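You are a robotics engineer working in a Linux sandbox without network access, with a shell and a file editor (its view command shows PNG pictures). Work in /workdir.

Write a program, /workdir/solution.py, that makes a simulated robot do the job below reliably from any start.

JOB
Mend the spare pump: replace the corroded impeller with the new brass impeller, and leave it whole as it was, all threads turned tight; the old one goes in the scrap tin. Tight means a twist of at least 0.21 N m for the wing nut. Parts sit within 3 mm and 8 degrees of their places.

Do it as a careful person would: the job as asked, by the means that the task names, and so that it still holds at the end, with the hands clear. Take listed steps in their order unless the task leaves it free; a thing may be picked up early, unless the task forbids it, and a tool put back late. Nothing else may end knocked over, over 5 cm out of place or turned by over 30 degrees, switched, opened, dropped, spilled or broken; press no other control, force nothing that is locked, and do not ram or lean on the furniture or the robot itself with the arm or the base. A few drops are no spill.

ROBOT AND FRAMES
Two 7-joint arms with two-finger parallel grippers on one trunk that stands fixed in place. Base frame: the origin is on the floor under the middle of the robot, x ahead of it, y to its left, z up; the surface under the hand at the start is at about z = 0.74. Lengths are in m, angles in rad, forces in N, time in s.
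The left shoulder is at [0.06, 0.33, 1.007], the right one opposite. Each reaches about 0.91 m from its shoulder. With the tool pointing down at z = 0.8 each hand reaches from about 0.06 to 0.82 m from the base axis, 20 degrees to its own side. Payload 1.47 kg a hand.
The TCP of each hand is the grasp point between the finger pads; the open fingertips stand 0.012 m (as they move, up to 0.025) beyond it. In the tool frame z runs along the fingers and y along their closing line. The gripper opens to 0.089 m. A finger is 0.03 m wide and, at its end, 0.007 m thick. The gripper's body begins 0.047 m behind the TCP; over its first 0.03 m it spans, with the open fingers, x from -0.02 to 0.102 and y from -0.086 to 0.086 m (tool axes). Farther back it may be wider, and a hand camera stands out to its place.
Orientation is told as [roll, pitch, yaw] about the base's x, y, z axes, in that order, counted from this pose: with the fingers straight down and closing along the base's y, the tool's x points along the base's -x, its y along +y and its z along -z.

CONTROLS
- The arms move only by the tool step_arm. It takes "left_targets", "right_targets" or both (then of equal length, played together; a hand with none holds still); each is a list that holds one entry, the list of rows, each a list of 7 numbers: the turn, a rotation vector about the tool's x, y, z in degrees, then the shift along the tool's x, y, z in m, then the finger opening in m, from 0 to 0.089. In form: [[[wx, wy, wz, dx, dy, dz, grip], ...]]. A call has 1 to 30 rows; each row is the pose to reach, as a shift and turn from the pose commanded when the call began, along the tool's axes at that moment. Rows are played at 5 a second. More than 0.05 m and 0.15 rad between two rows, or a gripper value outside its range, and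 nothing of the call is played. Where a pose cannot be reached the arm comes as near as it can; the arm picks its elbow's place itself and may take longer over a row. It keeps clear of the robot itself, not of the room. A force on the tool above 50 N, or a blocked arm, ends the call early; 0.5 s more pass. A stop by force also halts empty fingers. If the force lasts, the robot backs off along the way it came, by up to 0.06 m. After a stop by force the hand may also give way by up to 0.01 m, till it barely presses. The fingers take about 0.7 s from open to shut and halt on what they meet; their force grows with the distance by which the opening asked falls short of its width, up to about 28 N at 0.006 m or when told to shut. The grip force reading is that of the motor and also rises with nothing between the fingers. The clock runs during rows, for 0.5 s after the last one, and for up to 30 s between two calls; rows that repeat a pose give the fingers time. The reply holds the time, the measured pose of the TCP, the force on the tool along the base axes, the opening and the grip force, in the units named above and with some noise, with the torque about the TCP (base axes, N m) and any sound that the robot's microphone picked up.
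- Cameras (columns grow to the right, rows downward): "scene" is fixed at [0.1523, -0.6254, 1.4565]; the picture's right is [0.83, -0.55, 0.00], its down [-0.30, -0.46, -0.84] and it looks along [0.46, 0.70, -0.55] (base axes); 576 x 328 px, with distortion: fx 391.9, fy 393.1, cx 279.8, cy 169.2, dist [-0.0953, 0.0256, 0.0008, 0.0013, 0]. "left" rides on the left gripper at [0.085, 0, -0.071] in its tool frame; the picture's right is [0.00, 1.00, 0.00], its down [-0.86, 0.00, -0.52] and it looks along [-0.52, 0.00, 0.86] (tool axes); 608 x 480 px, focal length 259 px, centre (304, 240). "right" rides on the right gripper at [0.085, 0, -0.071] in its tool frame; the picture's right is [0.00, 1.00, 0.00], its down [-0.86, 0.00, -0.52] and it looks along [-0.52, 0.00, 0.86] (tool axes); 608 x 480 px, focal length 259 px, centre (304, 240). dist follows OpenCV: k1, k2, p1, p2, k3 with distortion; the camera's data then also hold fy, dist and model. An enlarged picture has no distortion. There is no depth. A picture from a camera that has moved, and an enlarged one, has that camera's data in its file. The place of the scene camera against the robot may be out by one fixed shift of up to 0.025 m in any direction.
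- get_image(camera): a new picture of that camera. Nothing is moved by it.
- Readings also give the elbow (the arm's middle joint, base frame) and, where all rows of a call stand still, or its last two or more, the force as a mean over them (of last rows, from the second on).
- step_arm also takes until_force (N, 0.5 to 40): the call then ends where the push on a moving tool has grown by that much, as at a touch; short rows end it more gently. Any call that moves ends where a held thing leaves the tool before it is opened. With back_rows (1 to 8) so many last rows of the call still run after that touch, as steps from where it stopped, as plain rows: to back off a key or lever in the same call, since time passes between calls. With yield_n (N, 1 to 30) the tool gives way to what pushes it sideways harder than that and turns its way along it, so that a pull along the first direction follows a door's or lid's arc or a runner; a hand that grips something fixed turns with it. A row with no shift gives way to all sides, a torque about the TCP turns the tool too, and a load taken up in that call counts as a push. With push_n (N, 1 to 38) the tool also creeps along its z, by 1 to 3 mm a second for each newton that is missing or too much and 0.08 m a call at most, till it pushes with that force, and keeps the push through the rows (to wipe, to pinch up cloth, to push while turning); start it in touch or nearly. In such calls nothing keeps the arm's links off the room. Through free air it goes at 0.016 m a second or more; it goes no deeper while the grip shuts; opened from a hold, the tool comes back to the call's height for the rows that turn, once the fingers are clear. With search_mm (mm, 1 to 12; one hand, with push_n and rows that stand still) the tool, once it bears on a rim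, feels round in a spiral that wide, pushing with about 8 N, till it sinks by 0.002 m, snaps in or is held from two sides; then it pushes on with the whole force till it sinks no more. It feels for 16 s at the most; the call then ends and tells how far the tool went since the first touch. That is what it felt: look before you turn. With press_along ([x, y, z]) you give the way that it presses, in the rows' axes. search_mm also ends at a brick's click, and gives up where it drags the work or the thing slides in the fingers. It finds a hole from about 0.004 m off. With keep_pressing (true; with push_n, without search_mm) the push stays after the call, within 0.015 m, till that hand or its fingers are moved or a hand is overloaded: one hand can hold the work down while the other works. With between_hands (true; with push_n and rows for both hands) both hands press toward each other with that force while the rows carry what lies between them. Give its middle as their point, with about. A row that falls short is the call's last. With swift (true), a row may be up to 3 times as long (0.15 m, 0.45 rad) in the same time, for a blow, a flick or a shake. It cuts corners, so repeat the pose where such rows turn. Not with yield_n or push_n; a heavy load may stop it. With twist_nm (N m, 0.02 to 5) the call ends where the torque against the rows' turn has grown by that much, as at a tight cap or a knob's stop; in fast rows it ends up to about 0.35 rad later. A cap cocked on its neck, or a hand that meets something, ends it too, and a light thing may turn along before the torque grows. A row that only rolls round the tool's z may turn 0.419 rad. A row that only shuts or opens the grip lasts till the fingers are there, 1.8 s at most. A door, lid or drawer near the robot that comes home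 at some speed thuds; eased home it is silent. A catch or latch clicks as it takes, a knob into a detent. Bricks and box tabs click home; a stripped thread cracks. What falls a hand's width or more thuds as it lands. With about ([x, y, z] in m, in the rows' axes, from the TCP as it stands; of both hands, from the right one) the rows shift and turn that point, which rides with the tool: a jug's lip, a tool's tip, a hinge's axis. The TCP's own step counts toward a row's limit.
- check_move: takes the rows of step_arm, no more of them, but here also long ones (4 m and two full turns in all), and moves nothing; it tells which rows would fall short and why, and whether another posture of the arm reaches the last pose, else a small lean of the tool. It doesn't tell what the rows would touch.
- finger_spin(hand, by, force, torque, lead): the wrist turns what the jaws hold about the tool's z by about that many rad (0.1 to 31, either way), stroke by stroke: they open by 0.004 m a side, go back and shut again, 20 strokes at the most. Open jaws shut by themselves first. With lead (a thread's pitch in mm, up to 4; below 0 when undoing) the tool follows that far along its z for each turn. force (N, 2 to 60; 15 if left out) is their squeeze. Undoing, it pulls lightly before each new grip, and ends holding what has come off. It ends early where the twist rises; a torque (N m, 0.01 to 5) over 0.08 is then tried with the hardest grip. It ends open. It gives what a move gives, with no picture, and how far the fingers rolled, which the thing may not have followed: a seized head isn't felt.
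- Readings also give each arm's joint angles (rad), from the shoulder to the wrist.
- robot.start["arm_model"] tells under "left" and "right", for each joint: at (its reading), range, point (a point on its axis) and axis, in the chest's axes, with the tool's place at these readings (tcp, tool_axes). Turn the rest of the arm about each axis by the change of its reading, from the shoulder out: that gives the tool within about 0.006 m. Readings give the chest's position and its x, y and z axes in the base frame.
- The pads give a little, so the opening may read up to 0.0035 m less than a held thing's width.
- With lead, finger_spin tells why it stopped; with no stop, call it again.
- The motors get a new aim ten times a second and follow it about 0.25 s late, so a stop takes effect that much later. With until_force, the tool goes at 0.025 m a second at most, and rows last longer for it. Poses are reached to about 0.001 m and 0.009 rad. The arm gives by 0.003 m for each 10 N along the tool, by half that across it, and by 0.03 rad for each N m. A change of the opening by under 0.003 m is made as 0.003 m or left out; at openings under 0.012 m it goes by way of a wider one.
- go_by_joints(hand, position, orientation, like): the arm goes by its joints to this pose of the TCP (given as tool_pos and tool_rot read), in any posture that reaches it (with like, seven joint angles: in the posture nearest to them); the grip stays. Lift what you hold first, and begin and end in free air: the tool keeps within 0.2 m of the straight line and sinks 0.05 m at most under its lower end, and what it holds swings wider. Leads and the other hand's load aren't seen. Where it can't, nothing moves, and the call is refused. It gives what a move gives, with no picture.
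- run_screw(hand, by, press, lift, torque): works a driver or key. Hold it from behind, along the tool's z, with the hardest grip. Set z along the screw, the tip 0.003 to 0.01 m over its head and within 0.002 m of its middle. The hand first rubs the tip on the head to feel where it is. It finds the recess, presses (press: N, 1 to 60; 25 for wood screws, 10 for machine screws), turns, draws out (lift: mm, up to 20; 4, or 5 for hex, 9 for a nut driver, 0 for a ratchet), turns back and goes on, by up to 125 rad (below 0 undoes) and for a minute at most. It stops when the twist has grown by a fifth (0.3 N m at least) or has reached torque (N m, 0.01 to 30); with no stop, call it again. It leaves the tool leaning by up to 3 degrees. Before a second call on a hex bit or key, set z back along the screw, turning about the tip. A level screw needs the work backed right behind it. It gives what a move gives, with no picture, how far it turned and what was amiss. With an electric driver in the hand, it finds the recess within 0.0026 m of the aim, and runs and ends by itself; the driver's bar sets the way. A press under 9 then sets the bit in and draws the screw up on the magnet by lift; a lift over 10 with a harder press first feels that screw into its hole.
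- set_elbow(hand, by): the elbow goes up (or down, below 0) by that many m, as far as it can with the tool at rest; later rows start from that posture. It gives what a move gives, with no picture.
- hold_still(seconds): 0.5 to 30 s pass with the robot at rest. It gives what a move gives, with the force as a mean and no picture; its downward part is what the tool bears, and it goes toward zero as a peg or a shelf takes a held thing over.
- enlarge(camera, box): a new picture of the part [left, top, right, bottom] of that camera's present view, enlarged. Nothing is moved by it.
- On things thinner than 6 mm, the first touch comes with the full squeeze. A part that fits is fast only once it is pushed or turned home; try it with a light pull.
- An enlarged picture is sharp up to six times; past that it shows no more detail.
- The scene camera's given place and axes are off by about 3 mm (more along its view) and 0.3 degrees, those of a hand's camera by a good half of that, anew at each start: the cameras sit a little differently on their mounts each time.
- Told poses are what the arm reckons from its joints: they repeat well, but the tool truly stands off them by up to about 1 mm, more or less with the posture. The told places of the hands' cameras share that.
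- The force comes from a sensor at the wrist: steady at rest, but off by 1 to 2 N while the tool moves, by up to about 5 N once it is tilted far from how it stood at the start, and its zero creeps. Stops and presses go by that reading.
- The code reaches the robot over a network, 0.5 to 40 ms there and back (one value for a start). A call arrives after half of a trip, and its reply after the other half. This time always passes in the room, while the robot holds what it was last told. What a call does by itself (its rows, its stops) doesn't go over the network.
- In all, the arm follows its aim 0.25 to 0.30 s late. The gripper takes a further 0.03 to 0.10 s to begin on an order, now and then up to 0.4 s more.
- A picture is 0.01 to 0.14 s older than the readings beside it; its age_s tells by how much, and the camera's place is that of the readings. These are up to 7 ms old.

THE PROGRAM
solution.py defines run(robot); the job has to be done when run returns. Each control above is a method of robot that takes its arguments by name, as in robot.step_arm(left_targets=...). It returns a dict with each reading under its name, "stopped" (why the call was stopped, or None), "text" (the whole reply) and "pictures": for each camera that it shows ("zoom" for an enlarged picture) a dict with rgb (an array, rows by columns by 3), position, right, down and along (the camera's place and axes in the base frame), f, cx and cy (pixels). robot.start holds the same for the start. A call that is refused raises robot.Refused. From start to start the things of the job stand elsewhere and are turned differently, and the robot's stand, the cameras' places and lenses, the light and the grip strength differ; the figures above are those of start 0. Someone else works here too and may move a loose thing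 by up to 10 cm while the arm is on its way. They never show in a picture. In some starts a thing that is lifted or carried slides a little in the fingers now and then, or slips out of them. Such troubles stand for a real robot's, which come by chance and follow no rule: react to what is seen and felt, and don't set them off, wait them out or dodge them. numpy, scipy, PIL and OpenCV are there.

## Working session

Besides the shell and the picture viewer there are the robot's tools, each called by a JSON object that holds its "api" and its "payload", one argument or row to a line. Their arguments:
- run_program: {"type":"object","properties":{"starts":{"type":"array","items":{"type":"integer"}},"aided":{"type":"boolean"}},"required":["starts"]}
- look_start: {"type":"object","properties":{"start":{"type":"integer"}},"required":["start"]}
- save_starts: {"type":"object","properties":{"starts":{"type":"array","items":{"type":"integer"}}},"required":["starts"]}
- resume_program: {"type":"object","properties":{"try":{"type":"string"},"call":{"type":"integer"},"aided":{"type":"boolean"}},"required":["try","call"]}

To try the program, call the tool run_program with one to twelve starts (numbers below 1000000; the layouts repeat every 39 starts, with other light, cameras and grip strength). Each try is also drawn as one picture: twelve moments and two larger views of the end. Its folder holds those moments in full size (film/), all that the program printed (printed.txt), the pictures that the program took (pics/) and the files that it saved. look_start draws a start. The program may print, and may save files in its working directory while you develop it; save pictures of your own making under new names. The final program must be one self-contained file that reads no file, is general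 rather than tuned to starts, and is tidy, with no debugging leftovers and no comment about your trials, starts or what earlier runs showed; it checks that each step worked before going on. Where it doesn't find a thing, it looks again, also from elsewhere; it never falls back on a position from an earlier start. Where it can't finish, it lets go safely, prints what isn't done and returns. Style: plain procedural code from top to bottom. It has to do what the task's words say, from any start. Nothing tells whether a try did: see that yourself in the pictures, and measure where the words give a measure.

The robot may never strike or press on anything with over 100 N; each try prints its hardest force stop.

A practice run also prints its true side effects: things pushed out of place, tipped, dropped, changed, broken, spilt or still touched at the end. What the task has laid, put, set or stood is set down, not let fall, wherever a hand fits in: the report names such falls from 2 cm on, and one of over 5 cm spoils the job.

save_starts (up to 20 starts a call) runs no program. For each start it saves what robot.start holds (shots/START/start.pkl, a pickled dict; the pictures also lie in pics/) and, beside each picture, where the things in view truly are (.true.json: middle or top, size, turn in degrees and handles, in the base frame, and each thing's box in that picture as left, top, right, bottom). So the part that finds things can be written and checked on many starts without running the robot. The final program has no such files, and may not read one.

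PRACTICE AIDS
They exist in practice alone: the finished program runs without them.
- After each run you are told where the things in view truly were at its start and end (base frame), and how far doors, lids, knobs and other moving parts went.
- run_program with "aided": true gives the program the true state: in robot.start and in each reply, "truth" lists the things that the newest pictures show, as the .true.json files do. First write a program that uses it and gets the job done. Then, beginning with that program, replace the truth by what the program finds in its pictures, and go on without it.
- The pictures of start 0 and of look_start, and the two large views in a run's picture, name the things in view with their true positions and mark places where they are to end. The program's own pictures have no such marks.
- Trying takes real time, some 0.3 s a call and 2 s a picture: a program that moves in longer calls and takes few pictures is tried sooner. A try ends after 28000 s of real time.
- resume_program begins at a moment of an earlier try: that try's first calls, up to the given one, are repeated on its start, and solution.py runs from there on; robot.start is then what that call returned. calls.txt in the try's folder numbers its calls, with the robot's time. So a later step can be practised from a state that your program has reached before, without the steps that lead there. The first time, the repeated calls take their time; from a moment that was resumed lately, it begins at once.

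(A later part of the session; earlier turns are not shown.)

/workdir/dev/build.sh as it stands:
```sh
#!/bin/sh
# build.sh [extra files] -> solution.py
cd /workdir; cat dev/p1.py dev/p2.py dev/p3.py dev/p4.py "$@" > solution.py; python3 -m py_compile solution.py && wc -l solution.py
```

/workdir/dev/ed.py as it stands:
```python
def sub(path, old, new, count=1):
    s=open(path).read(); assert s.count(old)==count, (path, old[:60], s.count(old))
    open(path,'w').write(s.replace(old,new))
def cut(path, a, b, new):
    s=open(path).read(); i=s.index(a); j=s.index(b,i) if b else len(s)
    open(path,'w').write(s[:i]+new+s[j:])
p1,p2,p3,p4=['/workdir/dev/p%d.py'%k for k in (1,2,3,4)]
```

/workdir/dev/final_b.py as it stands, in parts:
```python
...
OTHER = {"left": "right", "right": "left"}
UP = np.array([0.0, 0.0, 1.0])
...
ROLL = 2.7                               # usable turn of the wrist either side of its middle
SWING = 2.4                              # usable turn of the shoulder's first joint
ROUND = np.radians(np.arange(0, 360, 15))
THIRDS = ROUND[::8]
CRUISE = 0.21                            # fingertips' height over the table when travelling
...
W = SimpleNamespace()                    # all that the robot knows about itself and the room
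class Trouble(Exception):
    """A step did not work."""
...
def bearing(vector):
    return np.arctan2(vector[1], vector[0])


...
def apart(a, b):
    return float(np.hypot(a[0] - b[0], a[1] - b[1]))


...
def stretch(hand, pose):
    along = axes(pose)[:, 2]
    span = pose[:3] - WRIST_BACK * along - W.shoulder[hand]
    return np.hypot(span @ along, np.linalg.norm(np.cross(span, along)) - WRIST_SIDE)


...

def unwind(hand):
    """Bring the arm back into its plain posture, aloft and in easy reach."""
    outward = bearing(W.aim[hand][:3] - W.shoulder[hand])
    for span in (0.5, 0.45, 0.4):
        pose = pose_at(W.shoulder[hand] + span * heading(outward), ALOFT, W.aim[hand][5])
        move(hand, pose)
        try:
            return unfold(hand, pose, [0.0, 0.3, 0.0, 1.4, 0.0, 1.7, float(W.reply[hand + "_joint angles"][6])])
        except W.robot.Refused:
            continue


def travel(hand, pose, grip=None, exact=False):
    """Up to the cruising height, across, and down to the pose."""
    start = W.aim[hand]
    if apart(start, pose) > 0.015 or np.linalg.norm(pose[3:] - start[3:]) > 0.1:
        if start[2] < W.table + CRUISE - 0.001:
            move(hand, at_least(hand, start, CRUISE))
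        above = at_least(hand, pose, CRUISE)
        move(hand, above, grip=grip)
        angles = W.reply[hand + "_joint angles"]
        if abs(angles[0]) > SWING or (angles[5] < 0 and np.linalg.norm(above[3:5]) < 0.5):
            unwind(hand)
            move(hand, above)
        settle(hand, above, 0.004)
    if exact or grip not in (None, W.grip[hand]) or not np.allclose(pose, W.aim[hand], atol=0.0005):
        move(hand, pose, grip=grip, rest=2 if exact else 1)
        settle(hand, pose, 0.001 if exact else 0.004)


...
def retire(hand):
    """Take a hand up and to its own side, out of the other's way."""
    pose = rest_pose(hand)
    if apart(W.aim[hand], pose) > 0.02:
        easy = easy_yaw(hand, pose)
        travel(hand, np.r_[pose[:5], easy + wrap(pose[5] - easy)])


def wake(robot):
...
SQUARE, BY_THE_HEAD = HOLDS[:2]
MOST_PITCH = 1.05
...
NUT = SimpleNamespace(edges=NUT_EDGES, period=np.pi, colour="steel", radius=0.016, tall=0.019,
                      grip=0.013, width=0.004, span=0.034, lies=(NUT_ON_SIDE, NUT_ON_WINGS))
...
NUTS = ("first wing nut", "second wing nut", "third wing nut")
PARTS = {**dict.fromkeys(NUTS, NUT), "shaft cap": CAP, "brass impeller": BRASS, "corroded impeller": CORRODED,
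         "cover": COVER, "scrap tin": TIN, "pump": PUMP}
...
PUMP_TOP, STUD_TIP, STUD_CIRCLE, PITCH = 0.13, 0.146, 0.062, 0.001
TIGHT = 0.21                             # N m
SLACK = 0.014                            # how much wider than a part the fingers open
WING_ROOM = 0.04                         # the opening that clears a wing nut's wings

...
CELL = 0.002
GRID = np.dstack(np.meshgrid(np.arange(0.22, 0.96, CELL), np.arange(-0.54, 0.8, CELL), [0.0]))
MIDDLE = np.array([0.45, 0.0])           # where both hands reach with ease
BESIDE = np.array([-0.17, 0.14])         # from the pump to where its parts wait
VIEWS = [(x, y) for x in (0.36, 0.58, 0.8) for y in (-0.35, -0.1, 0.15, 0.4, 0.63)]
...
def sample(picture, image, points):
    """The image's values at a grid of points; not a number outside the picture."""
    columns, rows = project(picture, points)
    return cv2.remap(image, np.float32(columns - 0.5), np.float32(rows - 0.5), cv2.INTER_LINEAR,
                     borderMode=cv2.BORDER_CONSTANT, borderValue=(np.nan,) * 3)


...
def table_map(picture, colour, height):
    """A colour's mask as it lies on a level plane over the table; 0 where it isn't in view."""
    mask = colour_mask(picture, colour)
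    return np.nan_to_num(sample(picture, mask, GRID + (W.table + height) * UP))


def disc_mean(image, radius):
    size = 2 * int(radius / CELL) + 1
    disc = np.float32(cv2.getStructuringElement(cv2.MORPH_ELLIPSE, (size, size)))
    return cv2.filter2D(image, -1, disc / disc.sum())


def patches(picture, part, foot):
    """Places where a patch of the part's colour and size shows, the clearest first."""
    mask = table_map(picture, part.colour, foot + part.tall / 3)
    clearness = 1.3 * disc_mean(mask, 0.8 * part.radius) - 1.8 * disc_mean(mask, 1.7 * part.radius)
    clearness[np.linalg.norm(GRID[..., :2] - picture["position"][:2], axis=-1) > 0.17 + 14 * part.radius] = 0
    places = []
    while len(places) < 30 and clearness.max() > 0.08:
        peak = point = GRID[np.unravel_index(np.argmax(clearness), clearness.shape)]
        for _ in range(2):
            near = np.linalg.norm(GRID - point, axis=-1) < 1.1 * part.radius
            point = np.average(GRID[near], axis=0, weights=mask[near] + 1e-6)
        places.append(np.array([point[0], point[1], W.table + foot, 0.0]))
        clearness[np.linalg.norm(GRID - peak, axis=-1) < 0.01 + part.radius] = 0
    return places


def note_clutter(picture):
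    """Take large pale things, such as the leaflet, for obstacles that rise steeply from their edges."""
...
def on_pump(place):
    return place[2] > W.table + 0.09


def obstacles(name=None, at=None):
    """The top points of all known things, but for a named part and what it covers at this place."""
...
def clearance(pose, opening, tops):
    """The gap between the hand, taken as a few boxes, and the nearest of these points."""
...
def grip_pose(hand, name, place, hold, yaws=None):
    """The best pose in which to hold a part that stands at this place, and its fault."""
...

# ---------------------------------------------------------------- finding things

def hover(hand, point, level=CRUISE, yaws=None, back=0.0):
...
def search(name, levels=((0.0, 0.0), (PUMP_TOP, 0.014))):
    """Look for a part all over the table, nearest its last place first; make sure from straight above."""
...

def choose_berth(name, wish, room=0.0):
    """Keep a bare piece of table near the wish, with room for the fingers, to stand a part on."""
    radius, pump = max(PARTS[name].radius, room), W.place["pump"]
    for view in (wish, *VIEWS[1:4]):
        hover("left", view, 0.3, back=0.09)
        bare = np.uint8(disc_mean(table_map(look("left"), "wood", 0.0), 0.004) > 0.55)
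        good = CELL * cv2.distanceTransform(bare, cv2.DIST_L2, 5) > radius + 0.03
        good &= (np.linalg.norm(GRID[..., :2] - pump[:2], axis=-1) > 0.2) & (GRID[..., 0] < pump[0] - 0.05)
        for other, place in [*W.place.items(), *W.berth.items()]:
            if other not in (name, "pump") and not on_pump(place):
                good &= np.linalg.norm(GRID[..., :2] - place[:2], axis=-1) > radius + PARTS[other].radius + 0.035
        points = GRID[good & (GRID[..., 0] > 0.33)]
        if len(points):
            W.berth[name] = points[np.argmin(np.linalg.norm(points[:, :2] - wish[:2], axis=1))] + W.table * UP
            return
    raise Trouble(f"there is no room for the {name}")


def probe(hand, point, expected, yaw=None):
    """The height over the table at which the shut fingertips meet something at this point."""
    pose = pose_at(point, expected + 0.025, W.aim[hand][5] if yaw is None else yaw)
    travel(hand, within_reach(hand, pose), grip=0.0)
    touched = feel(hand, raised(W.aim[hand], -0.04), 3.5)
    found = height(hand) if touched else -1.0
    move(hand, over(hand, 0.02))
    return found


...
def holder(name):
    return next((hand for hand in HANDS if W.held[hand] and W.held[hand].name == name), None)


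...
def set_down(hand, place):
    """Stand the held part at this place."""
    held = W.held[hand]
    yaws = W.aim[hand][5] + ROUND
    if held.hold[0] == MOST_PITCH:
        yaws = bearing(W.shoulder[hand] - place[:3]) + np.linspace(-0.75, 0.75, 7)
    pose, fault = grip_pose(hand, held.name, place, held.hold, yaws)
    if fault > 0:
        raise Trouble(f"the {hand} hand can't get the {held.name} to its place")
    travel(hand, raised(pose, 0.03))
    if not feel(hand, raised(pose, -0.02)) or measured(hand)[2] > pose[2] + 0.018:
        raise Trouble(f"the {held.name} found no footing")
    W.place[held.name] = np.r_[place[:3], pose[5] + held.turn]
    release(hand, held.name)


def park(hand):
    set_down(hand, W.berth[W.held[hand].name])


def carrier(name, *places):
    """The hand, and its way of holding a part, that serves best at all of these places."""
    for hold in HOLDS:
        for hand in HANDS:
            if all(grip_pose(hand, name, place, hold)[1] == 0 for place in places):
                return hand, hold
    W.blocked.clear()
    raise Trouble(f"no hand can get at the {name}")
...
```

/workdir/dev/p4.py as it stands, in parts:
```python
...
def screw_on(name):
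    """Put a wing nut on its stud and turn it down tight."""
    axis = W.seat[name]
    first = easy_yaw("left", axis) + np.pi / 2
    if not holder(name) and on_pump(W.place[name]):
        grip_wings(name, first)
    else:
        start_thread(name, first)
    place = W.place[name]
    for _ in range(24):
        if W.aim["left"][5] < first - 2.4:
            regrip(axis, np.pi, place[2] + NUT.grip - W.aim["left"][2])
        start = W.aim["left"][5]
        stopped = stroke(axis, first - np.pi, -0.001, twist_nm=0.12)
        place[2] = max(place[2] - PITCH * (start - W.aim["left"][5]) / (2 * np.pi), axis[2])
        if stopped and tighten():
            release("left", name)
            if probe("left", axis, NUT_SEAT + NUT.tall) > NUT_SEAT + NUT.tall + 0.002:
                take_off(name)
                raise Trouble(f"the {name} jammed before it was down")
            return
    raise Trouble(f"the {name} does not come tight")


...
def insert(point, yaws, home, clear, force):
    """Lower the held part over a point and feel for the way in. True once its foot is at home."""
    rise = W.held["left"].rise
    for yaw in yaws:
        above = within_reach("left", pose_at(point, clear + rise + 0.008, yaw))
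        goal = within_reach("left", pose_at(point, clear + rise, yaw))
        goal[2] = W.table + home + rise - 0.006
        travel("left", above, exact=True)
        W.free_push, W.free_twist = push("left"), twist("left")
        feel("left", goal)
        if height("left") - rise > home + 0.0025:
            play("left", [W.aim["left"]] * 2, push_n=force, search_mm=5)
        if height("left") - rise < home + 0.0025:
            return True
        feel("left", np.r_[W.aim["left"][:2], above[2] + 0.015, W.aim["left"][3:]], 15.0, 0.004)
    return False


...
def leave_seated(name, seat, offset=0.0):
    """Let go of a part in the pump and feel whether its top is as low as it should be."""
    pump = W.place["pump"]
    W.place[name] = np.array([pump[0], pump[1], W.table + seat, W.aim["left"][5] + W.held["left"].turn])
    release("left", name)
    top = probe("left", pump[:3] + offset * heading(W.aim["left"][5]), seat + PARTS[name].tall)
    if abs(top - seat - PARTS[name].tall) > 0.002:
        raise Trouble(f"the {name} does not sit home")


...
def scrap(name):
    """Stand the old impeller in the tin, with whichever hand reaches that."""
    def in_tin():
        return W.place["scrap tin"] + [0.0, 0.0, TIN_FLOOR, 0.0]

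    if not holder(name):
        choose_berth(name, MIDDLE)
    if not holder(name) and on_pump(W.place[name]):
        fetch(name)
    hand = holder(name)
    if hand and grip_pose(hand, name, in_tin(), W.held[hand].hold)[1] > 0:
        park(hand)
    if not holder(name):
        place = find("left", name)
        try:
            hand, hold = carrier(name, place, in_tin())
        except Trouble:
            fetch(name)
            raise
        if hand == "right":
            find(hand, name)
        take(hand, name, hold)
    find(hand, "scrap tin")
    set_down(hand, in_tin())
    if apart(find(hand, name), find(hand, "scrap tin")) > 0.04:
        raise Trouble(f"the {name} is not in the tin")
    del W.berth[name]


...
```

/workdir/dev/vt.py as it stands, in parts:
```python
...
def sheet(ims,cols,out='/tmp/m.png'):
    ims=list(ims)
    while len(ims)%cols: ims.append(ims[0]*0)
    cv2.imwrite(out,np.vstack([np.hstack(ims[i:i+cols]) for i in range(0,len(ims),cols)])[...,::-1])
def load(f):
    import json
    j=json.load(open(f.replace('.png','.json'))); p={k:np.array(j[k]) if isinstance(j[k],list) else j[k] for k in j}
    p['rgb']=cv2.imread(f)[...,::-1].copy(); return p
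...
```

```bash
cd /workdir && grep -n "> fit_impeller" -A75 runs/033_start62/trace.txt | grep -v "enlarge\|get_image\|fit IMP" | sed 's/^\([0-9]*\)- */\1 /' | cut -c1-185 | head -90
```

```text
372: > fit_impeller brass impeller
373 > choose_berth brass impeller [0.4500 0.0000]
374 #232 t456 l n3  p 0.4548 -0.0005 1.0392 l -0.004 -0.005 y 3.148 F -0.7 -0.2 0.1 Mz 0.01 w 0.0000 q 0.4 0.3 0.73 
376 > fetch brass impeller
377 > find left brass impeller
378 #234 t458 l n7  p 0.6783 0.1622 0.9482 l -0.002 -0.000 y 3.147 F -0.5 -0.4 -0.6 Mz 0.03 w 0.0000 q 0.2 0.2 0.32 
380 fit BRASS [0.7505 0.1647 0.7387 0.3358] score 0.43 TRUE [0.752, 0.165, 0.754] foot 0.740 yaw -130 tilt 0
384 < find [0.7505 0.1647 0.7387 0.3358]
385 > carrier brass impeller [0.7505 0.1647 0.7387 0.3358]
386 < carrier (left,(0.2400,0.0080))
387 > take left brass impeller (0.2400,0.0080)
388 > grasp left brass impeller [0.7525 0.1724 0.7543 -0.2321 0.0612 1.3131]
389 #236 t462 l n15  p 0.7531 0.1712 0.9491 l -0.259 -0.046 y 1.315 F -0.3 0.0 -0.3 Mz 0.02 w 0.0360 q -0.1 0.5 -1.58 
390 #237 t465 l n6  p 0.7520 0.1722 0.7803 l -0.232 0.057 y 1.316 F -0.4 -0.1 -0.3 Mz 0.02 w 0.0360 q -0.0 0.5 -1.61 
392 fit BRASS [0.7516 0.1651 0.7387 0.2696] score 0.33 TRUE [0.752, 0.165, 0.754] foot 0.740 yaw -130 tilt 0
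393 #239 t467 l n9 {'until_force': 4.0} p 0.7526 0.1726 0.7538 l -0.232 0.057 y 1.316 F -0.3 0.0 -0.1 Mz 0.02 w 0.0360 q -0.0 0.5 -1.62 
394 #240 t469 l n1  p 0.7527 0.1729 0.7541 l -0.229 0.057 y 1.316 F 0.6 0.0 0.6 Mz 0.01 w 0.0196 q -0.0 0.5 -1.62 
395 > lift left brass impeller (0.2400,0.0080) 25.0000
396 #241 t470 l n6 {'until_force': 25.0} p 0.7523 0.1716 0.7685 l -0.231 0.057 y 1.316 F -0.4 -0.1 -2.5 Mz 0.02 w 0.0196 q -0.0 0.5 -1.61 
397 < lift True
398 > fetch brass impeller
399 > park left
400 > set_down left [0.4480 0.0020 0.7387]
401 #242 t472 l n6  p 0.7518 0.1724 0.9483 l -0.255 -0.040 y 1.314 F -0.4 0.2 -1.8 Mz 0.03 w 0.0196 q -0.1 0.6 -1.57 
402 #243 t475 l n10  p 0.4500 0.0096 0.9488 l -0.230 0.059 y 1.311 F -0.4 0.0 -2.1 Mz 0.02 w 0.0196 q -0.2 0.8 -1.33 
403 #244 t477 l n6  p 0.4497 0.0091 0.7847 l -0.230 0.057 y 1.312 F -0.5 0.2 -2.2 Mz 0.03 w 0.0196 q -0.1 0.7 -1.22 
405 HELD brass impeller [0.4497 0.0091 0.7847 -0.2301 0.0567 1.3125] turn -0.977 TRUE [0.448, 0.001, 0.785] foot 0.771 yaw -135 tilt 0
406 #246 t481 l n25 {'until_force': 4.0} p 0.4501 0.0099 0.7544 l -0.230 0.059 y 1.312 F -0.5 -0.1 -2.2 Mz 0.02 w 0.0196 q -0.0 0.6 -1.20 STOP 17: touch
407 #247 t482 l n1  p 0.4502 0.0099 0.7545 l -0.230 0.059 y 1.312 F -0.5 0.0 -0.3 Mz 0.02 w 0.0364 q -0.0 0.6 -1.20 
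408 #248 t483 l n1  p 0.4503 0.0095 0.7845 l -0.230 0.057 y 1.312 F -0.4 0.2 -0.5 Mz 0.01 w 0.0364 q -0.1 0.7 -1.22 
409 > find left brass impeller
410 #249 t484 l n4  p 0.4496 0.0093 0.9477 l -0.230 0.057 y 1.312 F -0.4 0.2 -0.7 Mz 0.02 w 0.0364 q -0.2 0.8 -1.33 
411 #250 t486 l n2  p 0.4655 0.0720 0.9477 l -0.003 0.001 y 1.313 F -0.7 -0.4 -0.4 Mz 0.02 w 0.0000 q -0.2 0.8 -1.24 
413 fit BRASS [0.4465 0.0029 0.7387 0.2586] score 0.42 TRUE [0.449, 0.002, 0.754] foot 0.740 yaw -135 tilt 0
417 < find [0.4465 0.0029 0.7387 0.2586]
418 > carrier brass impeller [0.4465 0.0029 0.7387 0.2586]
419 < carrier (left,(0.0000,0.0000))
420 > take left brass impeller (0.0000,0.0000)
421 > grasp left brass impeller [0.4465 0.0029 0.7507 -0.0000 0.0000 1.3058]
422 #252 t487 l n2  p 0.4460 0.0022 0.9477 l -0.001 0.002 y 1.304 F -0.7 0.0 -0.1 Mz 0.00 w 0.0360 q -0.1 0.8 -1.03 
423 #253 t489 l n6  p 0.4457 0.0026 0.7759 l -0.002 0.001 y 1.304 F -0.6 -0.2 -0.2 Mz 0.00 w 0.0360 q 0.1 0.7 -0.84 
424 #254 t490 l n3  p 0.4460 0.0025 0.7759 l -0.002 0.001 y 1.304 F -0.7 -0.3 -0.2 Mz 0.01 w 0.0360 q 0.1 0.7 -0.84 
425 #255 t491 l n3  p 0.4469 0.0032 0.7771 l -0.002 0.001 y 1.304 F -0.5 -0.3 -0.2 Mz 0.01 w 0.0360 q 0.1 0.7 -0.84 
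427 fit BRASS [0.4488 0.0028 0.7387 0.2421] score 0.42 TRUE [0.449, 0.002, 0.754] foot 0.740 yaw -135 tilt 0
428 #257 t494 l n9 {'until_force': 4.0} p 0.4466 0.0026 0.7507 l 0.000 -0.000 y 1.304 F -0.6 -0.2 -0.1 Mz 0.01 w 0.0360 q 0.1 0.7 -0.79 
429 #258 t494 l n1  p 0.4469 0.0025 0.7510 l -0.002 -0.001 y 1.303 F -0.1 -0.1 0.3 Mz 0.03 w 0.0196 q 0.1 0.7 -0.79 
430 > lift left brass impeller (0.0000,0.0000) 25.0000
431 #259 t496 l n6 {'until_force': 25.0} p 0.4463 0.0030 0.7655 l -0.002 0.001 y 1.303 F -0.6 -0.2 -1.9 Mz 0.01 w 0.0196 q 0.0 0.7 -0.81 
432 < lift True
433 > fetch brass impeller
434 > check_hold brass impeller
435 #260 t498 l n6  p 0.4464 0.0028 0.9479 l -0.002 0.001 y 1.304 F -0.3 0.1 -2.4 Mz 0.00 w 0.0196 q -0.1 0.8 -1.03 
436 #261 t500 l n7  p 0.6293 0.1497 0.9488 l 0.007 -0.004 y 2.107 F -0.4 -0.1 -1.9 Mz 0.01 w 0.0196 q -0.1 0.5 -0.57 
438 fit BRASS [0.6293 0.1517 0.9354 1.0708] score 0.41 TRUE [0.63, 0.15, 0.952] foot 0.937 yaw -89 tilt 0
439 > insert [0.6293 0.1501 0.7387 3.1512] (3.1402,3.2402,3.0402) 0.1120 0.1520 10.0000
440 #263 t502 l n8  p 0.6292 0.1494 0.9487 l 0.002 0.004 y 3.138 F -0.4 -0.1 -2.0 Mz 0.02 w 0.0196 q 0.0 0.4 0.41 
441 #264 t504 l n4  p 0.6290 0.1504 0.9110 l 0.002 0.003 y 3.136 F -0.5 -0.2 -2.0 Mz 0.01 w 0.0196 q -0.0 0.4 0.42 
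443 HELD brass impeller [0.6290 0.1504 0.9110 0.0020 0.0030 3.1360] turn -1.036 TRUE [0.63, 0.151, 0.909] foot 0.894 yaw -30 tilt 1
444 #266 t509 l n26 {'until_force': 4.0} p 0.6289 0.1500 0.8684 l 0.002 0.005 y 3.136 F -0.4 -0.4 -2.0 Mz 0.02 w 0.0196 q -0.0 0.4 0.44 STOP 22: touch
445 #267 t526 l n2 {'push_n': 10.0, 'search_mm': 5} p 0.6285 0.1495 0.8676 l 0.003 -0.021 y 3.147 F 2.8 -2.2 4.0 Mz 0.01 w 0.0196 q 0.0 0.4 0.45 
446 #268 t530 l n15 {'until_force': 15.0} p 0.6269 0.1513 0.9209 l 0.007 -0.014 y 3.147 F -0.4 -0.2 -2.0 Mz 0.01 w 0.0196 q 0.0 0.4 0.43 
447 #269 t531 l n3  p 0.6272 0.1520 0.9060 l 0.004 0.007 y 3.241 F -0.4 -0.3 -2.1 Mz 0.01 w 0.0196 q 0.0 0.4 0.51 
 -
475: > fit_impeller brass impeller
476 > choose_berth brass impeller [0.4500 0.0000]
477 #290 t592 l n7  p 0.4555 -0.0003 1.0387 l 0.002 -0.003 y 3.038 F -0.4 -0.3 -0.4 Mz 0.01 w 0.0000 q 0.3 0.5 0.64 
479 > fetch brass impeller
480 > find left brass impeller
481 #292 t594 l n3  p 0.3753 0.0092 0.9484 l 0.001 -0.005 y 3.038 F -0.4 -0.2 -0.4 Mz 0.02 w 0.0000 q 0.3 0.5 0.66 
483 fit BRASS [0.4491 0.0009 0.7387 1.9357] score 0.44 TRUE [0.45, 0.001, 0.754] foot 0.740 yaw -36 tilt 0
487 < find [0.4491 0.0009 0.7387 1.9357]
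488 > carrier brass impeller [0.4491 0.0009 0.7387 1.9357]
489 < carrier (left,(0.0000,0.0000))
490 > take left brass impeller (0.0000,0.0000)
491 > grasp left brass impeller [0.4491 0.0009 0.7507 -0.0000 -0.0000 2.9829]
492 #294 t595 l n2  p 0.4495 0.0010 0.9478 l 0.002 -0.000 y 2.983 F -0.5 -0.2 -0.6 Mz 0.01 w 0.0360 q 0.3 0.5 0.60 
493 #295 t597 l n6  p 0.4500 0.0006 0.7770 l 0.001 -0.004 y 2.983 F -0.4 -0.4 -0.3 Mz 0.01 w 0.0360 q 0.3 0.4 0.71 
495 fit BRASS [0.4495 0.0005 0.7387 1.9853] score 0.37 TRUE [0.45, 0.001, 0.754] foot 0.740 yaw -36 tilt 0
496 #297 t599 l n9 {'until_force': 4.0} p 0.4499 0.0006 0.7504 l 0.001 -0.004 y 2.983 F -0.4 -0.2 -0.1 Mz 0.01 w 0.0360 q 0.3 0.4 0.73 
497 #298 t600 l n1  p 0.4499 0.0007 0.7503 l 0.001 -0.004 y 2.983 F -0.2 0.0 -0.3 Mz 0.02 w 0.0196 q 0.3 0.4 0.73 
498 > lift left brass impeller (0.0000,0.0000) 25.0000
499 #299 t602 l n6 {'until_force': 25.0} p 0.4496 0.0007 0.7656 l 0.001 -0.004 y 2.983 F -0.5 -0.2 -2.4 Mz 0.01 w 0.0196 q 0.3 0.4 0.72 
500 < lift True
501 > fetch brass impeller
502 > check_hold brass impeller
503 #300 t604 l n6  p 0.4486 0.0010 0.9482 l 0.004 -0.001 y 2.983 F -0.1 0.0 -2.7 Mz 0.01 w 0.0196 q 0.3 0.4 0.59 
504 #301 t606 l n7  p 0.6295 0.1502 0.9485 l -0.005 -0.007 y 3.154 F -0.3 0.0 -2.3 Mz 0.02 w 0.0196 q 0.1 0.3 0.40 
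506 fit BRASS [0.6265 0.1506 0.9351 2.0904] score 0.39 TRUE [0.63, 0.151, 0.952] foot 0.938 yaw -29 tilt 0
507 > insert [0.6293 0.1501 0.7387 3.1512] (3.1677,3.2677,3.0677) 0.1120 0.1520 10.0000
508 #303 t607 l n4  p 0.6293 0.1501 0.9111 l -0.002 -0.000 y 3.168 F -0.5 -0.1 -1.9 Mz 0.02 w 0.0196 q 0.1 0.3 0.42 
```

```bash
cd /workdir && cat > /tmp/b66.py <<'EOF'
import sys; sys.path.insert(0,'/workdir/dev')
import pickle, numpy as np, cv2, vt
src=''.join(open('/workdir/dev/p%d.py'%k).read() for k in (1,2,3,4)); exec(src)
class R: pass
r=R(); r.start=pickle.load(open('/workdir/shots/27/start.pkl','rb')); wake(r)
W.table=0.7391
note_clutter(vt.load('/workdir/runs/032_start66/pics/005_left.png'))
print('clutter',W.clutter.min(0),W.clutter.max(0),len(W.clutter))
z=W.table
W.place={'cover':np.array([.63,.25,z+.126,np.pi]),'brass impeller':np.array([.463,.058,z,0]),'scrap tin':np.array([.665,.011,z,0.4]),'pump':np.array([.63,.25,z,np.pi]),
 'shaft cap':np.array([.63,.25,z+.14,0]),'corroded impeller':np.array([.63,.25,z+.112,0]),
 NUTS[0]:np.array([.336,.374,z,0]),NUTS[1]:np.array([.362,.312,z,0]),NUTS[2]:np.array([.505,.377,z,0])}
W.berth={NUTS[0]:np.array([.336,.374,z]),NUTS[1]:np.array([.362,.312,z]),NUTS[2]:np.array([.362,.436,z])}
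hover=lambda *a,**k:None
look=lambda h:vt.load('/workdir/runs/032_start66/pics/195_left.png')
for third in ([.362,.436],[.41,.26],[.36,.25]):
    W.berth[NUTS[2]][:2]=third
    choose_berth('cover',W.place['pump'][:2]+BESIDE); b=W.berth['cover']; print(third,b)
    pose,f=grip_pose('left','cover',b,SQUARE,W.aim['left'][5]+ROUND); print(np.round(pose,3),f,stretch('left',pose),clearance(pose,0.056,obstacles('cover',b)))
EOF
ls shots | head -50 | tr '\n' ' '; python3 /tmp/b66.py
```

```text
0 1 10 11 12 13 14 15 16 17 18 19 2 20 21 22 23 24 25 26 27 28 29 3 30 31 32 33 34 35 36 37 38 4 5 6 7 8 9 clutter [ 0.5      -0.54      0.745785] [0.948      0.79       1.01909995] 527
[0.362, 0.436] [ 0.56   -0.186   0.7391]
[ 0.56  -0.186  0.758 -0.     0.     0.002] 0.0 0.6427784597440365 0.08094265674833923
[0.41, 0.26] [0.418  0.47   0.7391]
[ 0.418  0.47   0.758 -0.     0.     0.526] 0.0 0.3090641268883706 0.06856196401023312
[0.36, 0.25] [0.418  0.47   0.7391]
[ 0.418  0.47   0.758 -0.     0.     0.526] 0.0 0.3090641268883706 0.06856196401023312
```

```bash
cd /workdir && for r in 030_start35 030_start40 030_start41 030_start43 033_start62 033_start69 025_start37; do echo == $r; grep -E "#[0-9]+ t[0-9]+ l n" runs/$r/trace.txt | sed 's/{[^}]*}//' | awk '{for(i=1;i<=NF;i++){if($i=="p"){x=$(i+1);y=$(i+2);z=$(i+3)} if($i=="q"){a=$(i+1);b=$(i+2)} if($i=="w"){w=$(i+1)}} if(b>1.2||b<-1.2) printf "%s(%.2f,%.2f,%.2f|%s,%s) ",$1,x,y,z,a,b}' | cut -c1-900; echo; done
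```

```text
== 030_start35
#180(0.35,0.44,0.77|0.8,-1.3) #182(0.35,0.44,0.74|1.0,-1.5) #183(0.35,0.44,0.74|1.0,-1.5) #184(0.35,0.44,0.77|0.8,-1.3) #308(0.42,0.27,0.77|1.6,-1.5) #312(0.42,0.27,0.77|1.6,-1.4) 

== 030_start40
#145(0.40,0.35,0.78|1.2,-1.3) #147(0.40,0.35,0.75|1.5,-1.6) #148(0.40,0.35,0.75|1.5,-1.6) #149(0.40,0.35,0.77|1.2,-1.4) #180(0.44,0.39,0.77|1.6,-1.8) #182(0.44,0.39,0.74|1.8,-2.0) #183(0.44,0.39,0.74|1.8,-2.0) #184(0.44,0.39,0.77|1.6,-1.8) 

== 030_start41
#282(0.39,0.26,0.77|1.5,-1.4) #284(0.39,0.26,0.75|1.7,-1.6) #285(0.39,0.27,0.75|1.7,-1.6) #286(0.39,0.27,0.77|1.5,-1.4) 

== 030_start43
#145(0.40,0.35,0.78|1.2,-1.3) #147(0.40,0.35,0.75|1.4,-1.6) #148(0.40,0.35,0.75|1.4,-1.6) #149(0.40,0.35,0.77|1.2,-1.4) #162(0.51,0.29,0.95|1.4,-1.3) #179(0.46,0.40,0.95|1.9,-2.2) #180(0.46,0.40,0.77|1.8,-2.0) #182(0.46,0.40,0.74|2.0,-2.2) #183(0.46,0.40,0.74|1.9,-2.2) #184(0.46,0.40,0.77|1.8,-2.0) #185(0.46,0.40,0.95|1.8,-2.1) #186(0.45,0.01,1.04|1.9,-1.6) #203(0.45,0.00,1.04|1.9,-1.5) #212(0.45,-0.00,0.95|1.9,-1.5) #213(0.45,-0.00,1.04|1.9,-1.6) #216(0.40,-0.06,0.95|2.0,-1.5) #218(0.45,0.00,1.04|1.9,-1.6) #220(0.40,-0.06,0.95|2.0,-1.5) #222(0.36,0.38,1.06|2.4,-2.7) #246(0.46,0.00,1.04|1.8,-1.4) #260(0.45,0.00,0.95|1.9,-1.4) #266(0.46,0.00,1.04|1.8,-1.4) #268(0.38,-0.00,0.95|2.4,-1.7) #270(0.45,0.00,0.95|1.9,-1.4) #276(0.45,0.00,0.95|1.9,-1.4) #290(0.38,0.40,0.95|2.1,-2.5) #292(0.46,0.40,0.95|2.0,-2.2) #293(0.46,0.40,0.77|1.9,-2.1) #295(0.46,0.40,0.74|2.0,-2.2) #296(0.46,0.40,0.74|2.0,-

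== 033_start62
#500(0.44,0.03,0.95|-0.5,1.5) #501(0.44,0.03,0.79|-1.0,2.2) #503(0.44,0.03,0.75|-1.1,2.3) #504(0.44,0.03,0.75|-1.1,2.3) #505(0.44,0.04,0.77|-1.1,2.2) #506(0.44,0.03,0.95|-0.4,1.4) 

== 033_start69
#182(0.35,0.39,0.74|1.1,-1.4) #183(0.35,0.39,0.74|1.1,-1.4) #272(0.35,0.39,0.77|0.9,-1.3) #273(0.35,0.39,0.77|0.9,-1.3) #275(0.35,0.39,0.74|1.1,-1.5) #276(0.35,0.39,0.74|1.1,-1.5) #277(0.35,0.39,0.76|1.0,-1.3) #295(0.46,0.34,0.79|1.2,-1.3) 

== 025_start37
#179(0.35,0.44,0.77|0.8,-1.3) #181(0.35,0.44,0.74|1.0,-1.5) #182(0.35,0.44,0.74|1.0,-1.5) #183(0.35,0.44,0.77|0.8,-1.3) #292(0.35,0.44,0.76|0.8,-1.3) #294(0.35,0.44,0.74|1.0,-1.5) #295(0.35,0.44,0.74|1.0,-1.5) #296(0.35,0.44,0.76|0.9,-1.4) #334(0.34,0.37,0.77|1.1,-1.4) #336(0.34,0.37,0.75|1.1,-1.5) #337(0.34,0.37,0.75|1.1,-1.5) #338(0.34,0.37,0.77|1.1,-1.4) 
```

```bash
cd /workdir && cat >> /tmp/b66.py <<'EOF'
p=look('left'); bare=np.uint8(disc_mean(table_map(p,'wood',0.0),0.004)>0.55)
im=np.dstack([bare*255]*3).astype(np.uint8)
for c in W.clutter: cv2.circle(im,(int((c[0]-.22)/CELL),int((c[1]+.54)/CELL)),2,(255,0,0),-1)
rgb=np.nan_to_num(sample(p,np.float32(p['rgb']),GRID+W.table*UP)).astype(np.uint8)
p0=vt.load('/workdir/runs/032_start66/pics/005_left.png')
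rgb0=np.nan_to_num(sample(p0,np.float32(p0['rgb']),GRID+W.table*UP)).astype(np.uint8)
vt.sheet([rgb[::-1],im[::-1],rgb0[::-1]],3)
EOF
python3 /tmp/b66.py >/dev/null
```

```text
(no output)
```

View /tmp/m.png

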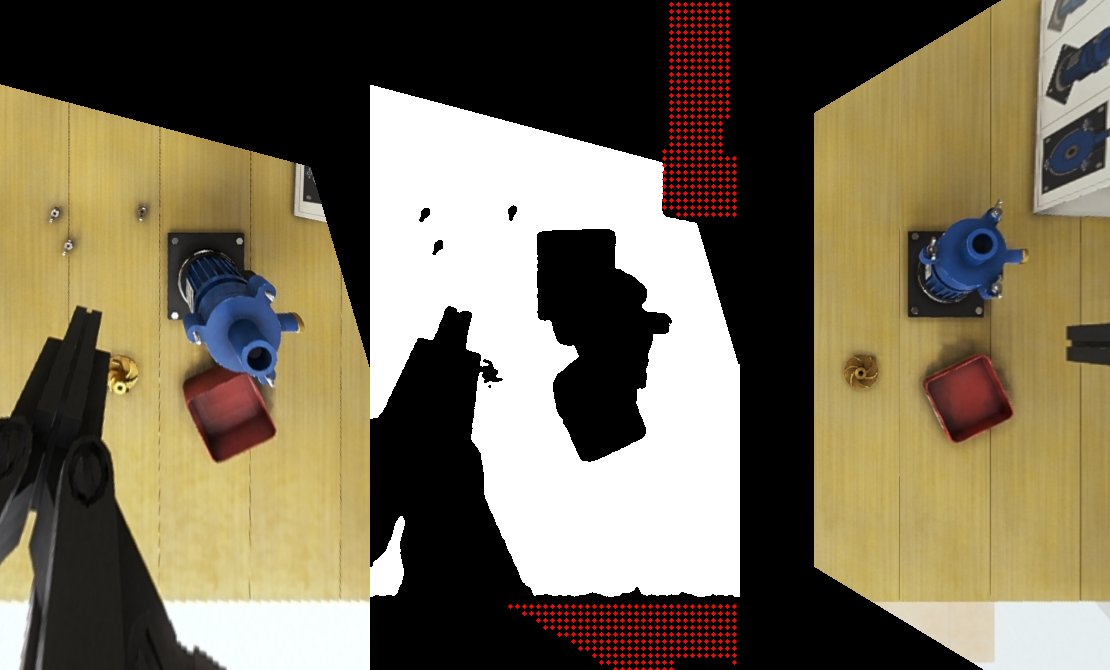

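```bash
cd /workdir && python3 - <<'EOF'
import sys; sys.path.insert(0,'dev')
from ed import *
sub(p1,'''SWING = 2.4                              # usable turn of the shoulder's first joint
''','''SWING = 2.4                              # usable turn of the shoulder's first joint
SPLAY = 1.25                             # turn of the upper arm beyond which told heights go astray
''')
sub(p1,'''        angles = W.reply[hand + "_joint angles"]
        if abs(angles[0]) > SWING or (angles[5] < 0 and np.linalg.norm(above[3:5]) < 0.5):
            unwind(hand)
''','''        if wound_up(hand):
            unwind(hand)
''')
sub(p1,'''def unwind(hand):
''','''def wound_up(hand):
    """Whether the arm has strayed from its plain posture; with a part in hand, only where it must change."""
    angles = W.reply[hand + "_joint angles"]
    flipped = angles[5] < 0 and np.linalg.norm(W.aim[hand][3:5]) < 0.5
    return flipped or abs(angles[0]) > SWING or (abs(angles[2]) > SPLAY and not W.held[hand])


def unwind(hand):
''')
sub(p2,'''TIGHT = 0.21                             # N m
''','''TIGHT = 0.21                             # N m
LEEWAY = 0.003                           # how far off its seat a part may be
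''')
sub(p2,'''def disc_mean(image, radius):
''','''def distances(point):
    """How far each place of the grid lies from a point, on the level."""
    return np.linalg.norm(GRID[..., :2] - point[:2], axis=-1)


def disc_mean(image, radius):
''')
sub(p2,'''clearness[np.linalg.norm(GRID[..., :2] - picture["position"][:2], axis=-1) > 0.17 + 14 * part.radius] = 0''','''clearness[distances(picture["position"]) > 0.17 + 14 * part.radius] = 0''')
sub(p2,'''near = np.linalg.norm(GRID - point, axis=-1) < 1.1 * part.radius''','''near = distances(point) < 1.1 * part.radius''')
sub(p2,'''clearness[np.linalg.norm(GRID - peak, axis=-1) < 0.01 + part.radius] = 0''','''clearness[distances(peak) < 0.01 + part.radius] = 0''')
sub(p3,'''# ---------------------------------------------------------------- finding things
''','''def laying_pose(hand, place):
    """The best pose in which to stand the held part at this place, and its fault."""
    held, yaws = W.held[hand], W.aim[hand][5] + ROUND
    if held.hold[0] == MOST_PITCH:
        yaws = bearing(W.shoulder[hand] - place[:3]) + np.linspace(-0.75, 0.75, 7)
    return grip_pose(hand, held.name, place, held.hold, yaws)


# ---------------------------------------------------------------- finding things
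''')
cut(p3,'def choose_berth(','def probe(','''def choose_berth(name, wish, room=0.0):
    """Keep a bare piece of table near the wish, in easy reach and with room for the fingers, for a part."""
    radius, pump = max(PARTS[name].radius, room), W.place["pump"]
    free = (distances(W.shoulder["left"]) < 0.64) & (distances(pump) > 0.2)
    free &= (GRID[..., 0] > 0.33) & (GRID[..., 0] < pump[0] - 0.05)
    for other, place in [*W.place.items(), *W.berth.items()]:
        if other not in (name, "pump") and not on_pump(place):
            free &= distances(place) > radius + PARTS[other].radius + 0.035
    for view in (wish, *sorted(VIEWS[1:5], key=lambda view: apart(view, wish))):
        hover("left", view, 0.3, back=0.09)
        bare = np.uint8(disc_mean(table_map(look("left"), "wood", 0.0), 0.004) > 0.55)
        good = free & (CELL * cv2.distanceTransform(bare, cv2.DIST_L2, 5) > radius + 0.03)
        for point in GRID[good][np.argsort(distances(wish)[good])[::40]] + W.table * UP:
            if not holder(name) or laying_pose(holder(name), point)[1] == 0:
                W.berth[name] = point
                return
    raise Trouble(f"there is no room for the {name}")


''')
sub(p3,'''    held = W.held[hand]
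    yaws = W.aim[hand][5] + ROUND
    if held.hold[0] == MOST_PITCH:
        yaws = bearing(W.shoulder[hand] - place[:3]) + np.linspace(-0.75, 0.75, 7)
    pose, fault = grip_pose(hand, held.name, place, held.hold, yaws)
    if fault > 0:
        raise Trouble(f"the {hand} hand can't get the {held.name} to its place")
''','''    held = W.held[hand]
    pose, fault = laying_pose(hand, place)
    if fault > 0:
        raise Trouble(f"the {hand} hand can't get the {held.name} to its place")
    retire(OTHER[hand])
''')
sub(p3,'''def park(hand):
    set_down(hand, W.berth[W.held[hand].name])
''','''def park(hand):
    """Stand the held part on its berth, or on a new one if that no longer serves."""
    name = W.held[hand].name
    try:
        set_down(hand, W.berth[name])
    except Trouble:
        if not W.held[hand]:
            raise
        choose_berth(name, MIDDLE)
        set_down(hand, W.berth[name])
''')
sub(p4,'NUT_SEAT + NUT.tall + 0.002:','NUT_SEAT + NUT.tall + LEEWAY:')
sub(p4,'home + 0.0025:','home + LEEWAY:',2)
sub(p4,'if abs(top - seat - PARTS[name].tall) > 0.002:','if abs(top - seat - PARTS[name].tall) > LEEWAY:')
sub(p4,'''    if hand and grip_pose(hand, name, in_tin(), W.held[hand].hold)[1] > 0:''','''    if hand and laying_pose(hand, in_tin())[1] > 0:''')
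EOF
sh dev/build.sh; python3 /tmp/b66.py 2>&1 | tail -8; grep -h REFUSED runs/0[23]*/trace.txt | cut -c1-200 | sed 's/#[0-9]*//' | sort | uniq -c
python3 - <<'EOF'
import re,glob
for f in sorted(glob.glob('/workdir/runs/03[03]*/trace.txt')):
    s=open(f).read()
    for m in re.finditer(r'> tighten\n(.*?)< tighten (\w+)',s,re.S):
        print(f.split('/')[-2][-7:],m[2][0],' '.join(re.findall(r'Mz (\S+)',m[1])))
EOF
```

```text
1254 solution.py
clutter [ 0.5      -0.54      0.745785] [0.948      0.79       1.01909995] 527
Traceback (most recent call last):
  File "/tmp/b66.py", line 18, in <module>
    choose_berth('cover',W.place['pump'][:2]+BESIDE); b=W.berth['cover']; print(third,b)
    ~~~~~~~~~~~~^^^^^^^^^^^^^^^^^^^^^^^^^^^^^^^^^^^^
  File "<string>", line 726, in choose_berth
Trouble: there is no room for the cover
      4       REFUSED go_by_joints it found no way there; nothing moved
     33      REFUSED go_by_joints it found no way there; nothing moved
      2    REFUSED go_by_joints it found no way there; nothing moved
start34 T 0.13 0.14 0.10 0.17 0.25 0.19 0.26 0.27 0.41
start34 T 0.14 0.16 0.24 0.20 0.29 0.32 0.31 0.34 0.45
start34 T 0.18 0.16 0.29 0.27 0.33 0.41
start35 T 0.14 0.10 0.14 0.26 0.22 0.36 0.35 0.31 0.36 0.54
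start35 T 0.07 0.12 0.11 0.14 0.15 0.32 0.28 0.38
start35 T 0.18 0.21 0.26 0.27 0.28 0.29 0.46
start36 T 0.12 0.13 0.13 0.14 0.24 0.17 0.20 0.31 0.26 0.44
start36 T 0.11 0.16 0.18 0.25 0.25 0.25 0.31 0.38
start36 T 0.13 0.24 0.15 0.21 0.34 0.27 0.42
start38 T 0.31 0.39
start38 T 0.12 0.16 0.18 0.19 0.24 0.26 0.31 0.37
start38 T 0.18 0.20 0.22 0.23 0.27 0.28 0.42
start39 T 0.11 0.23 0.23 0.23 0.32 0.26 0.35 0.37 0.48
start39 T 0.12 0.10 0.16 0.17 0.19 0.25 0.30 0.30 0.33 0.37 0.37 0.47
start39 T 0.08 0.11 0.19 0.18 0.25 0.24 0.27 0.33 0.36 0.32 0.41
start40 T 0.43
start40 T 0.16 0.18 0.24 0.30 0.33 0.38
start40 T 0.20 0.22 0.17 0.31 0.29 0.31 0.34 0.37 0.43
start41 T 0.26 0.35 0.46
start41 T 0.18 0.21 0.19 0.32 0.26 0.41
start41 T 0.11 0.17 0.25 0.26 0.27 0.28 0.34 0.44
start42 T 0.29 0.35 0.36 0.42
start42 T 0.11 0.15 0.17 0.21 0.19 0.25 0.34 0.42
start42 T 0.06 0.07 0.11 0.11 0.17 0.22 0.22 0.34 0.27 0.43
start43 T 0.12 0.14 0.14 0.18 0.17 0.21 0.32 0.25 0.38
start43 T 0.14 0.16 0.16 0.27 0.32 0.28 0.29 0.38
start43 T 0.17 0.20 0.15 0.28 0.26 0.29 0.36 0.39
start44 T 0.29 0.42
start44 T 0.21 0.30 0.29 0.28 0.39
start44 T 0.16 0.12 0.13 0.17 0.24 0.28 0.25 0.35 0.34 0.41
start45 T 0.42
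start45 T 0.10 0.13 0.17 0.21 0.25 0.24 0.32 0.31 0.36 0.44
start45 T 0.10 0.13 0.13 0.26 0.20 0.32 0.28 0.41
start46 T 0.39
start46 T 0.13 0.22 0.13 0.15 0.18 0.21 0.28 0.29 0.39
start46 T 0.13 0.25 0.22 0.21 0.38
start62 T 0.15 0.16 0.20 0.22 0.21 0.37 0.41
start62 T 0.09 0.16 0.18 0.19 0.17 0.22 0.32 0.31 0.35 0.36 0.36 0.46
start62 T 0.21 0.26 0.30 0.26 0.31 0.44
start66 T 0.12 0.16 0.20 0.26 0.29 0.26 0.32 0.38
start66 T 0.09 0.13 0.20 0.15 0.22 0.22 0.26 0.40
start66 T 0.13 0.16 0.22 0.26 0.22 0.30 0.33 0.33 0.44
start69 T 0.19 0.23 0.19 0.18 0.39
start69 T 0.21 0.22 0.26 0.30 0.35 0.33 0.36 0.49
start69 T 0.10 0.16 0.26 0.23 0.35 0.32 0.30 0.42
```

```bash
cd /workdir && python3 - <<'EOF'
import re,glob
for f in sorted(glob.glob('/workdir/runs/0[23]*/trace.txt')):
    L=open(f).read().splitlines(); o=[]
    for i,l in enumerate(L):
        if '> unfold' in l and i>8:
            q=next((re.search(r'p (\S+) (\S+) .* y (\S+) F.* q (\S+ \S+ \S+)',x) for x in L[i-1::-1] if ' q ' in x),None)
            o.append('%s[%s|%.2f,%.2f]'%('X' if 'REFUSED' in L[i+1] else 'ok',q[4],float(q[1]),float(q[2])))
    if o: print(f.split('/')[-2],' '.join(o)[:900])
import numpy as np
ws=[]
for f in sorted(glob.glob('/workdir/runs/0[23]*/trace.txt')):
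    s=open(f).read()
    for m in re.finditer(r'> tighten\n(.*?)< tighten (\w+)',s,re.S):
        w=re.findall(r'Mz (\S+) w (\S+)',m[1]); ws.append((float(w[-1][1]),float(w[-1][0]),len(w),f.split('/')[-2],m[2]))
print(sorted(ws)[-8:]); print(sorted(ws,key=lambda e:e[2])[-8:]); print([w for w in ws if w[4]!='True'])
EOF
```

```text
021_start16 ok[2.3 -1.9 0.42|0.58,0.25]
021_start4 ok[2.6 -2.0 1.53|0.58,0.20]
021_start6 X[2.4 -1.8 0.02|0.57,0.22] X[2.9 -2.0 0.02|0.62,0.16] X[3.1 -1.7 0.04|0.65,0.13] X[3.1 -1.7 0.02|0.66,0.12] X[3.1 -1.7 0.01|0.67,0.11] X[3.1 -1.6 0.01|0.68,0.10]
021_start8 ok[1.9 -2.1 -0.62|0.48,0.29]
022_start11 ok[2.2 -1.6 0.56|0.55,0.22]
022_start2 ok[2.1 -1.4 -0.98|0.56,0.27]
022_start4 X[2.2 -1.6 1.10|0.55,0.23] ok[1.7 -1.2 1.10|0.50,0.24]
022_start7 X[2.4 -1.5 -0.56|0.52,0.12] ok[2.1 -1.2 -0.54|0.47,0.14]
022_start8 ok[2.4 -2.0 0.34|0.55,0.22]
023_start3 X[1.6 -1.7 0.16|0.52,0.52] ok[1.1 -1.2 0.15|0.48,0.50]
023_start4 X[2.2 -1.9 0.10|0.55,0.24] X[1.9 -2.0 -0.29|0.50,0.25] X[2.1 -2.2 -0.44|0.45,0.26] X[2.0 -2.3 -0.05|0.52,0.52] X[1.9 -2.3 -0.19|0.48,0.50] X[2.0 -2.5 -0.30|0.43,0.48] X[2.8 -1.9 1.15|0.44,0.00] ok[2.5 -2.0 0.79|0.40,0.04]
023_start6 ok[2.7 -2.2 -1.54|0.53,0.17]
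023_start8 X[2.2 -2.2 0.02|0.56,0.38] X[2.1 -2.3 -0.18|0.51,0.37] X[2.1 -2.4 -0.32|0.46,0.37] X[2.5 -2.0 0.50|0.53,0.16] X[2.3 -2.1 0.23|0.48,0.17] X[2.4 -2.3 0.07|0.43,0.19] X[2.5 -1.9 0.50|0.53,0.16] X[2.2 -2.0 0.18|0.48,0.18] X[2.3 -2.3 0.03|0.44,0.19] X[2.4 -1.9 0.55|0.53,0.15] X[2.2 -2.0 0.18|0.48,0.17] X[2.3 -2.2 0.02|0.43,0.18] X[2.6 -1.8 0.79|0.47,0.05] X[2.4 -2.0 0.39|0.43,0.08] ok[2.5 -2.2 0.24|0.39,0.11]
024_start1 ok[2.7 -1.7 0.99|0.44,0.01]
024_start20 ok[2.5 -1.6 0.83|0.49,0.08]
024_start4 ok[1.6 -1.4 0.38|0.52,0.52]
024_start9 ok[2.7 -1.5 1.09|0.44,0.01]
025_start19 X[2.4 -1.9 -0.57|0.54,0.18] X[2.2 -2.0 -0.90|0.49,0.19] X[2.3 -2.2 -1.07|0.44,0.21] ok[2.3 -1.8 -0.58|0.54,0.19]
025_start31 ok[2.7 -1.6 0.99|0.44,0.01] X[-1.7 1.9 1.13|0.52,0.13] X[-1.5 2.0 1.43|0.47,0.15] X[-1.6 2.3 1.58|0.43,0.17] X[-1.7 1.6 1.44|0.54,0.20] ok[-1.4 1.2 1.41|0.49,0.21]
028_start1 ok[1.7 -1.6 0.40|0.48,0.06]
028_start4 ok[1.6 -1.7 0.14|0.52,0.52]
028_start9 ok[2.2 -1.4 0.44|0.55,0.21]
029_start9 ok[2.0 -1.8 0.09|0.56,0.38]
030_start43 X[2.3 -1.8 -0.11|0.54,0.19] ok[1.7 -1.2 -0.10|0.49,0.20]
033_start66 X[2.2 -1.8 -0.21|0.56,0.26] ok[1.5 -1.2 -0.21|0.51,0.27]
[(0.0046, 0.39, 8, '030_start43', 'True'), (0.0046, 0.39, 9, '030_start46', 'True'), (0.0046, 0.4, 7, '026_start21', 'True'), (0.0046, 0.4, 8, '026_start21', 'True'), (0.0046, 0.41, 7, '026_start21', 'True'), (0.0046, 0.43, 2, '026_start33', 'True'), (0.0046, 0.46, 10, '026_start33', 'True'), (0.0046, 0.47, 11, '026_start29', 'True')]
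[(0.0046, 0.47, 11, '026_start29', 'True'), (0.0044, 0.41, 11, '030_start39', 'True'), (0.0045, 0.41, 12, '021_start10', 'True'), (0.0043, 0.42, 12, '021_start23', 'True'), (0.0043, 0.4, 12, '025_start3', 'True'), (0.0043, 0.43, 12, '026_start28', 'True'), (0.0044, 0.47, 12, '030_start39', 'True'), (0.0043, 0.46, 12, '033_start62', 'True')]
[]
```

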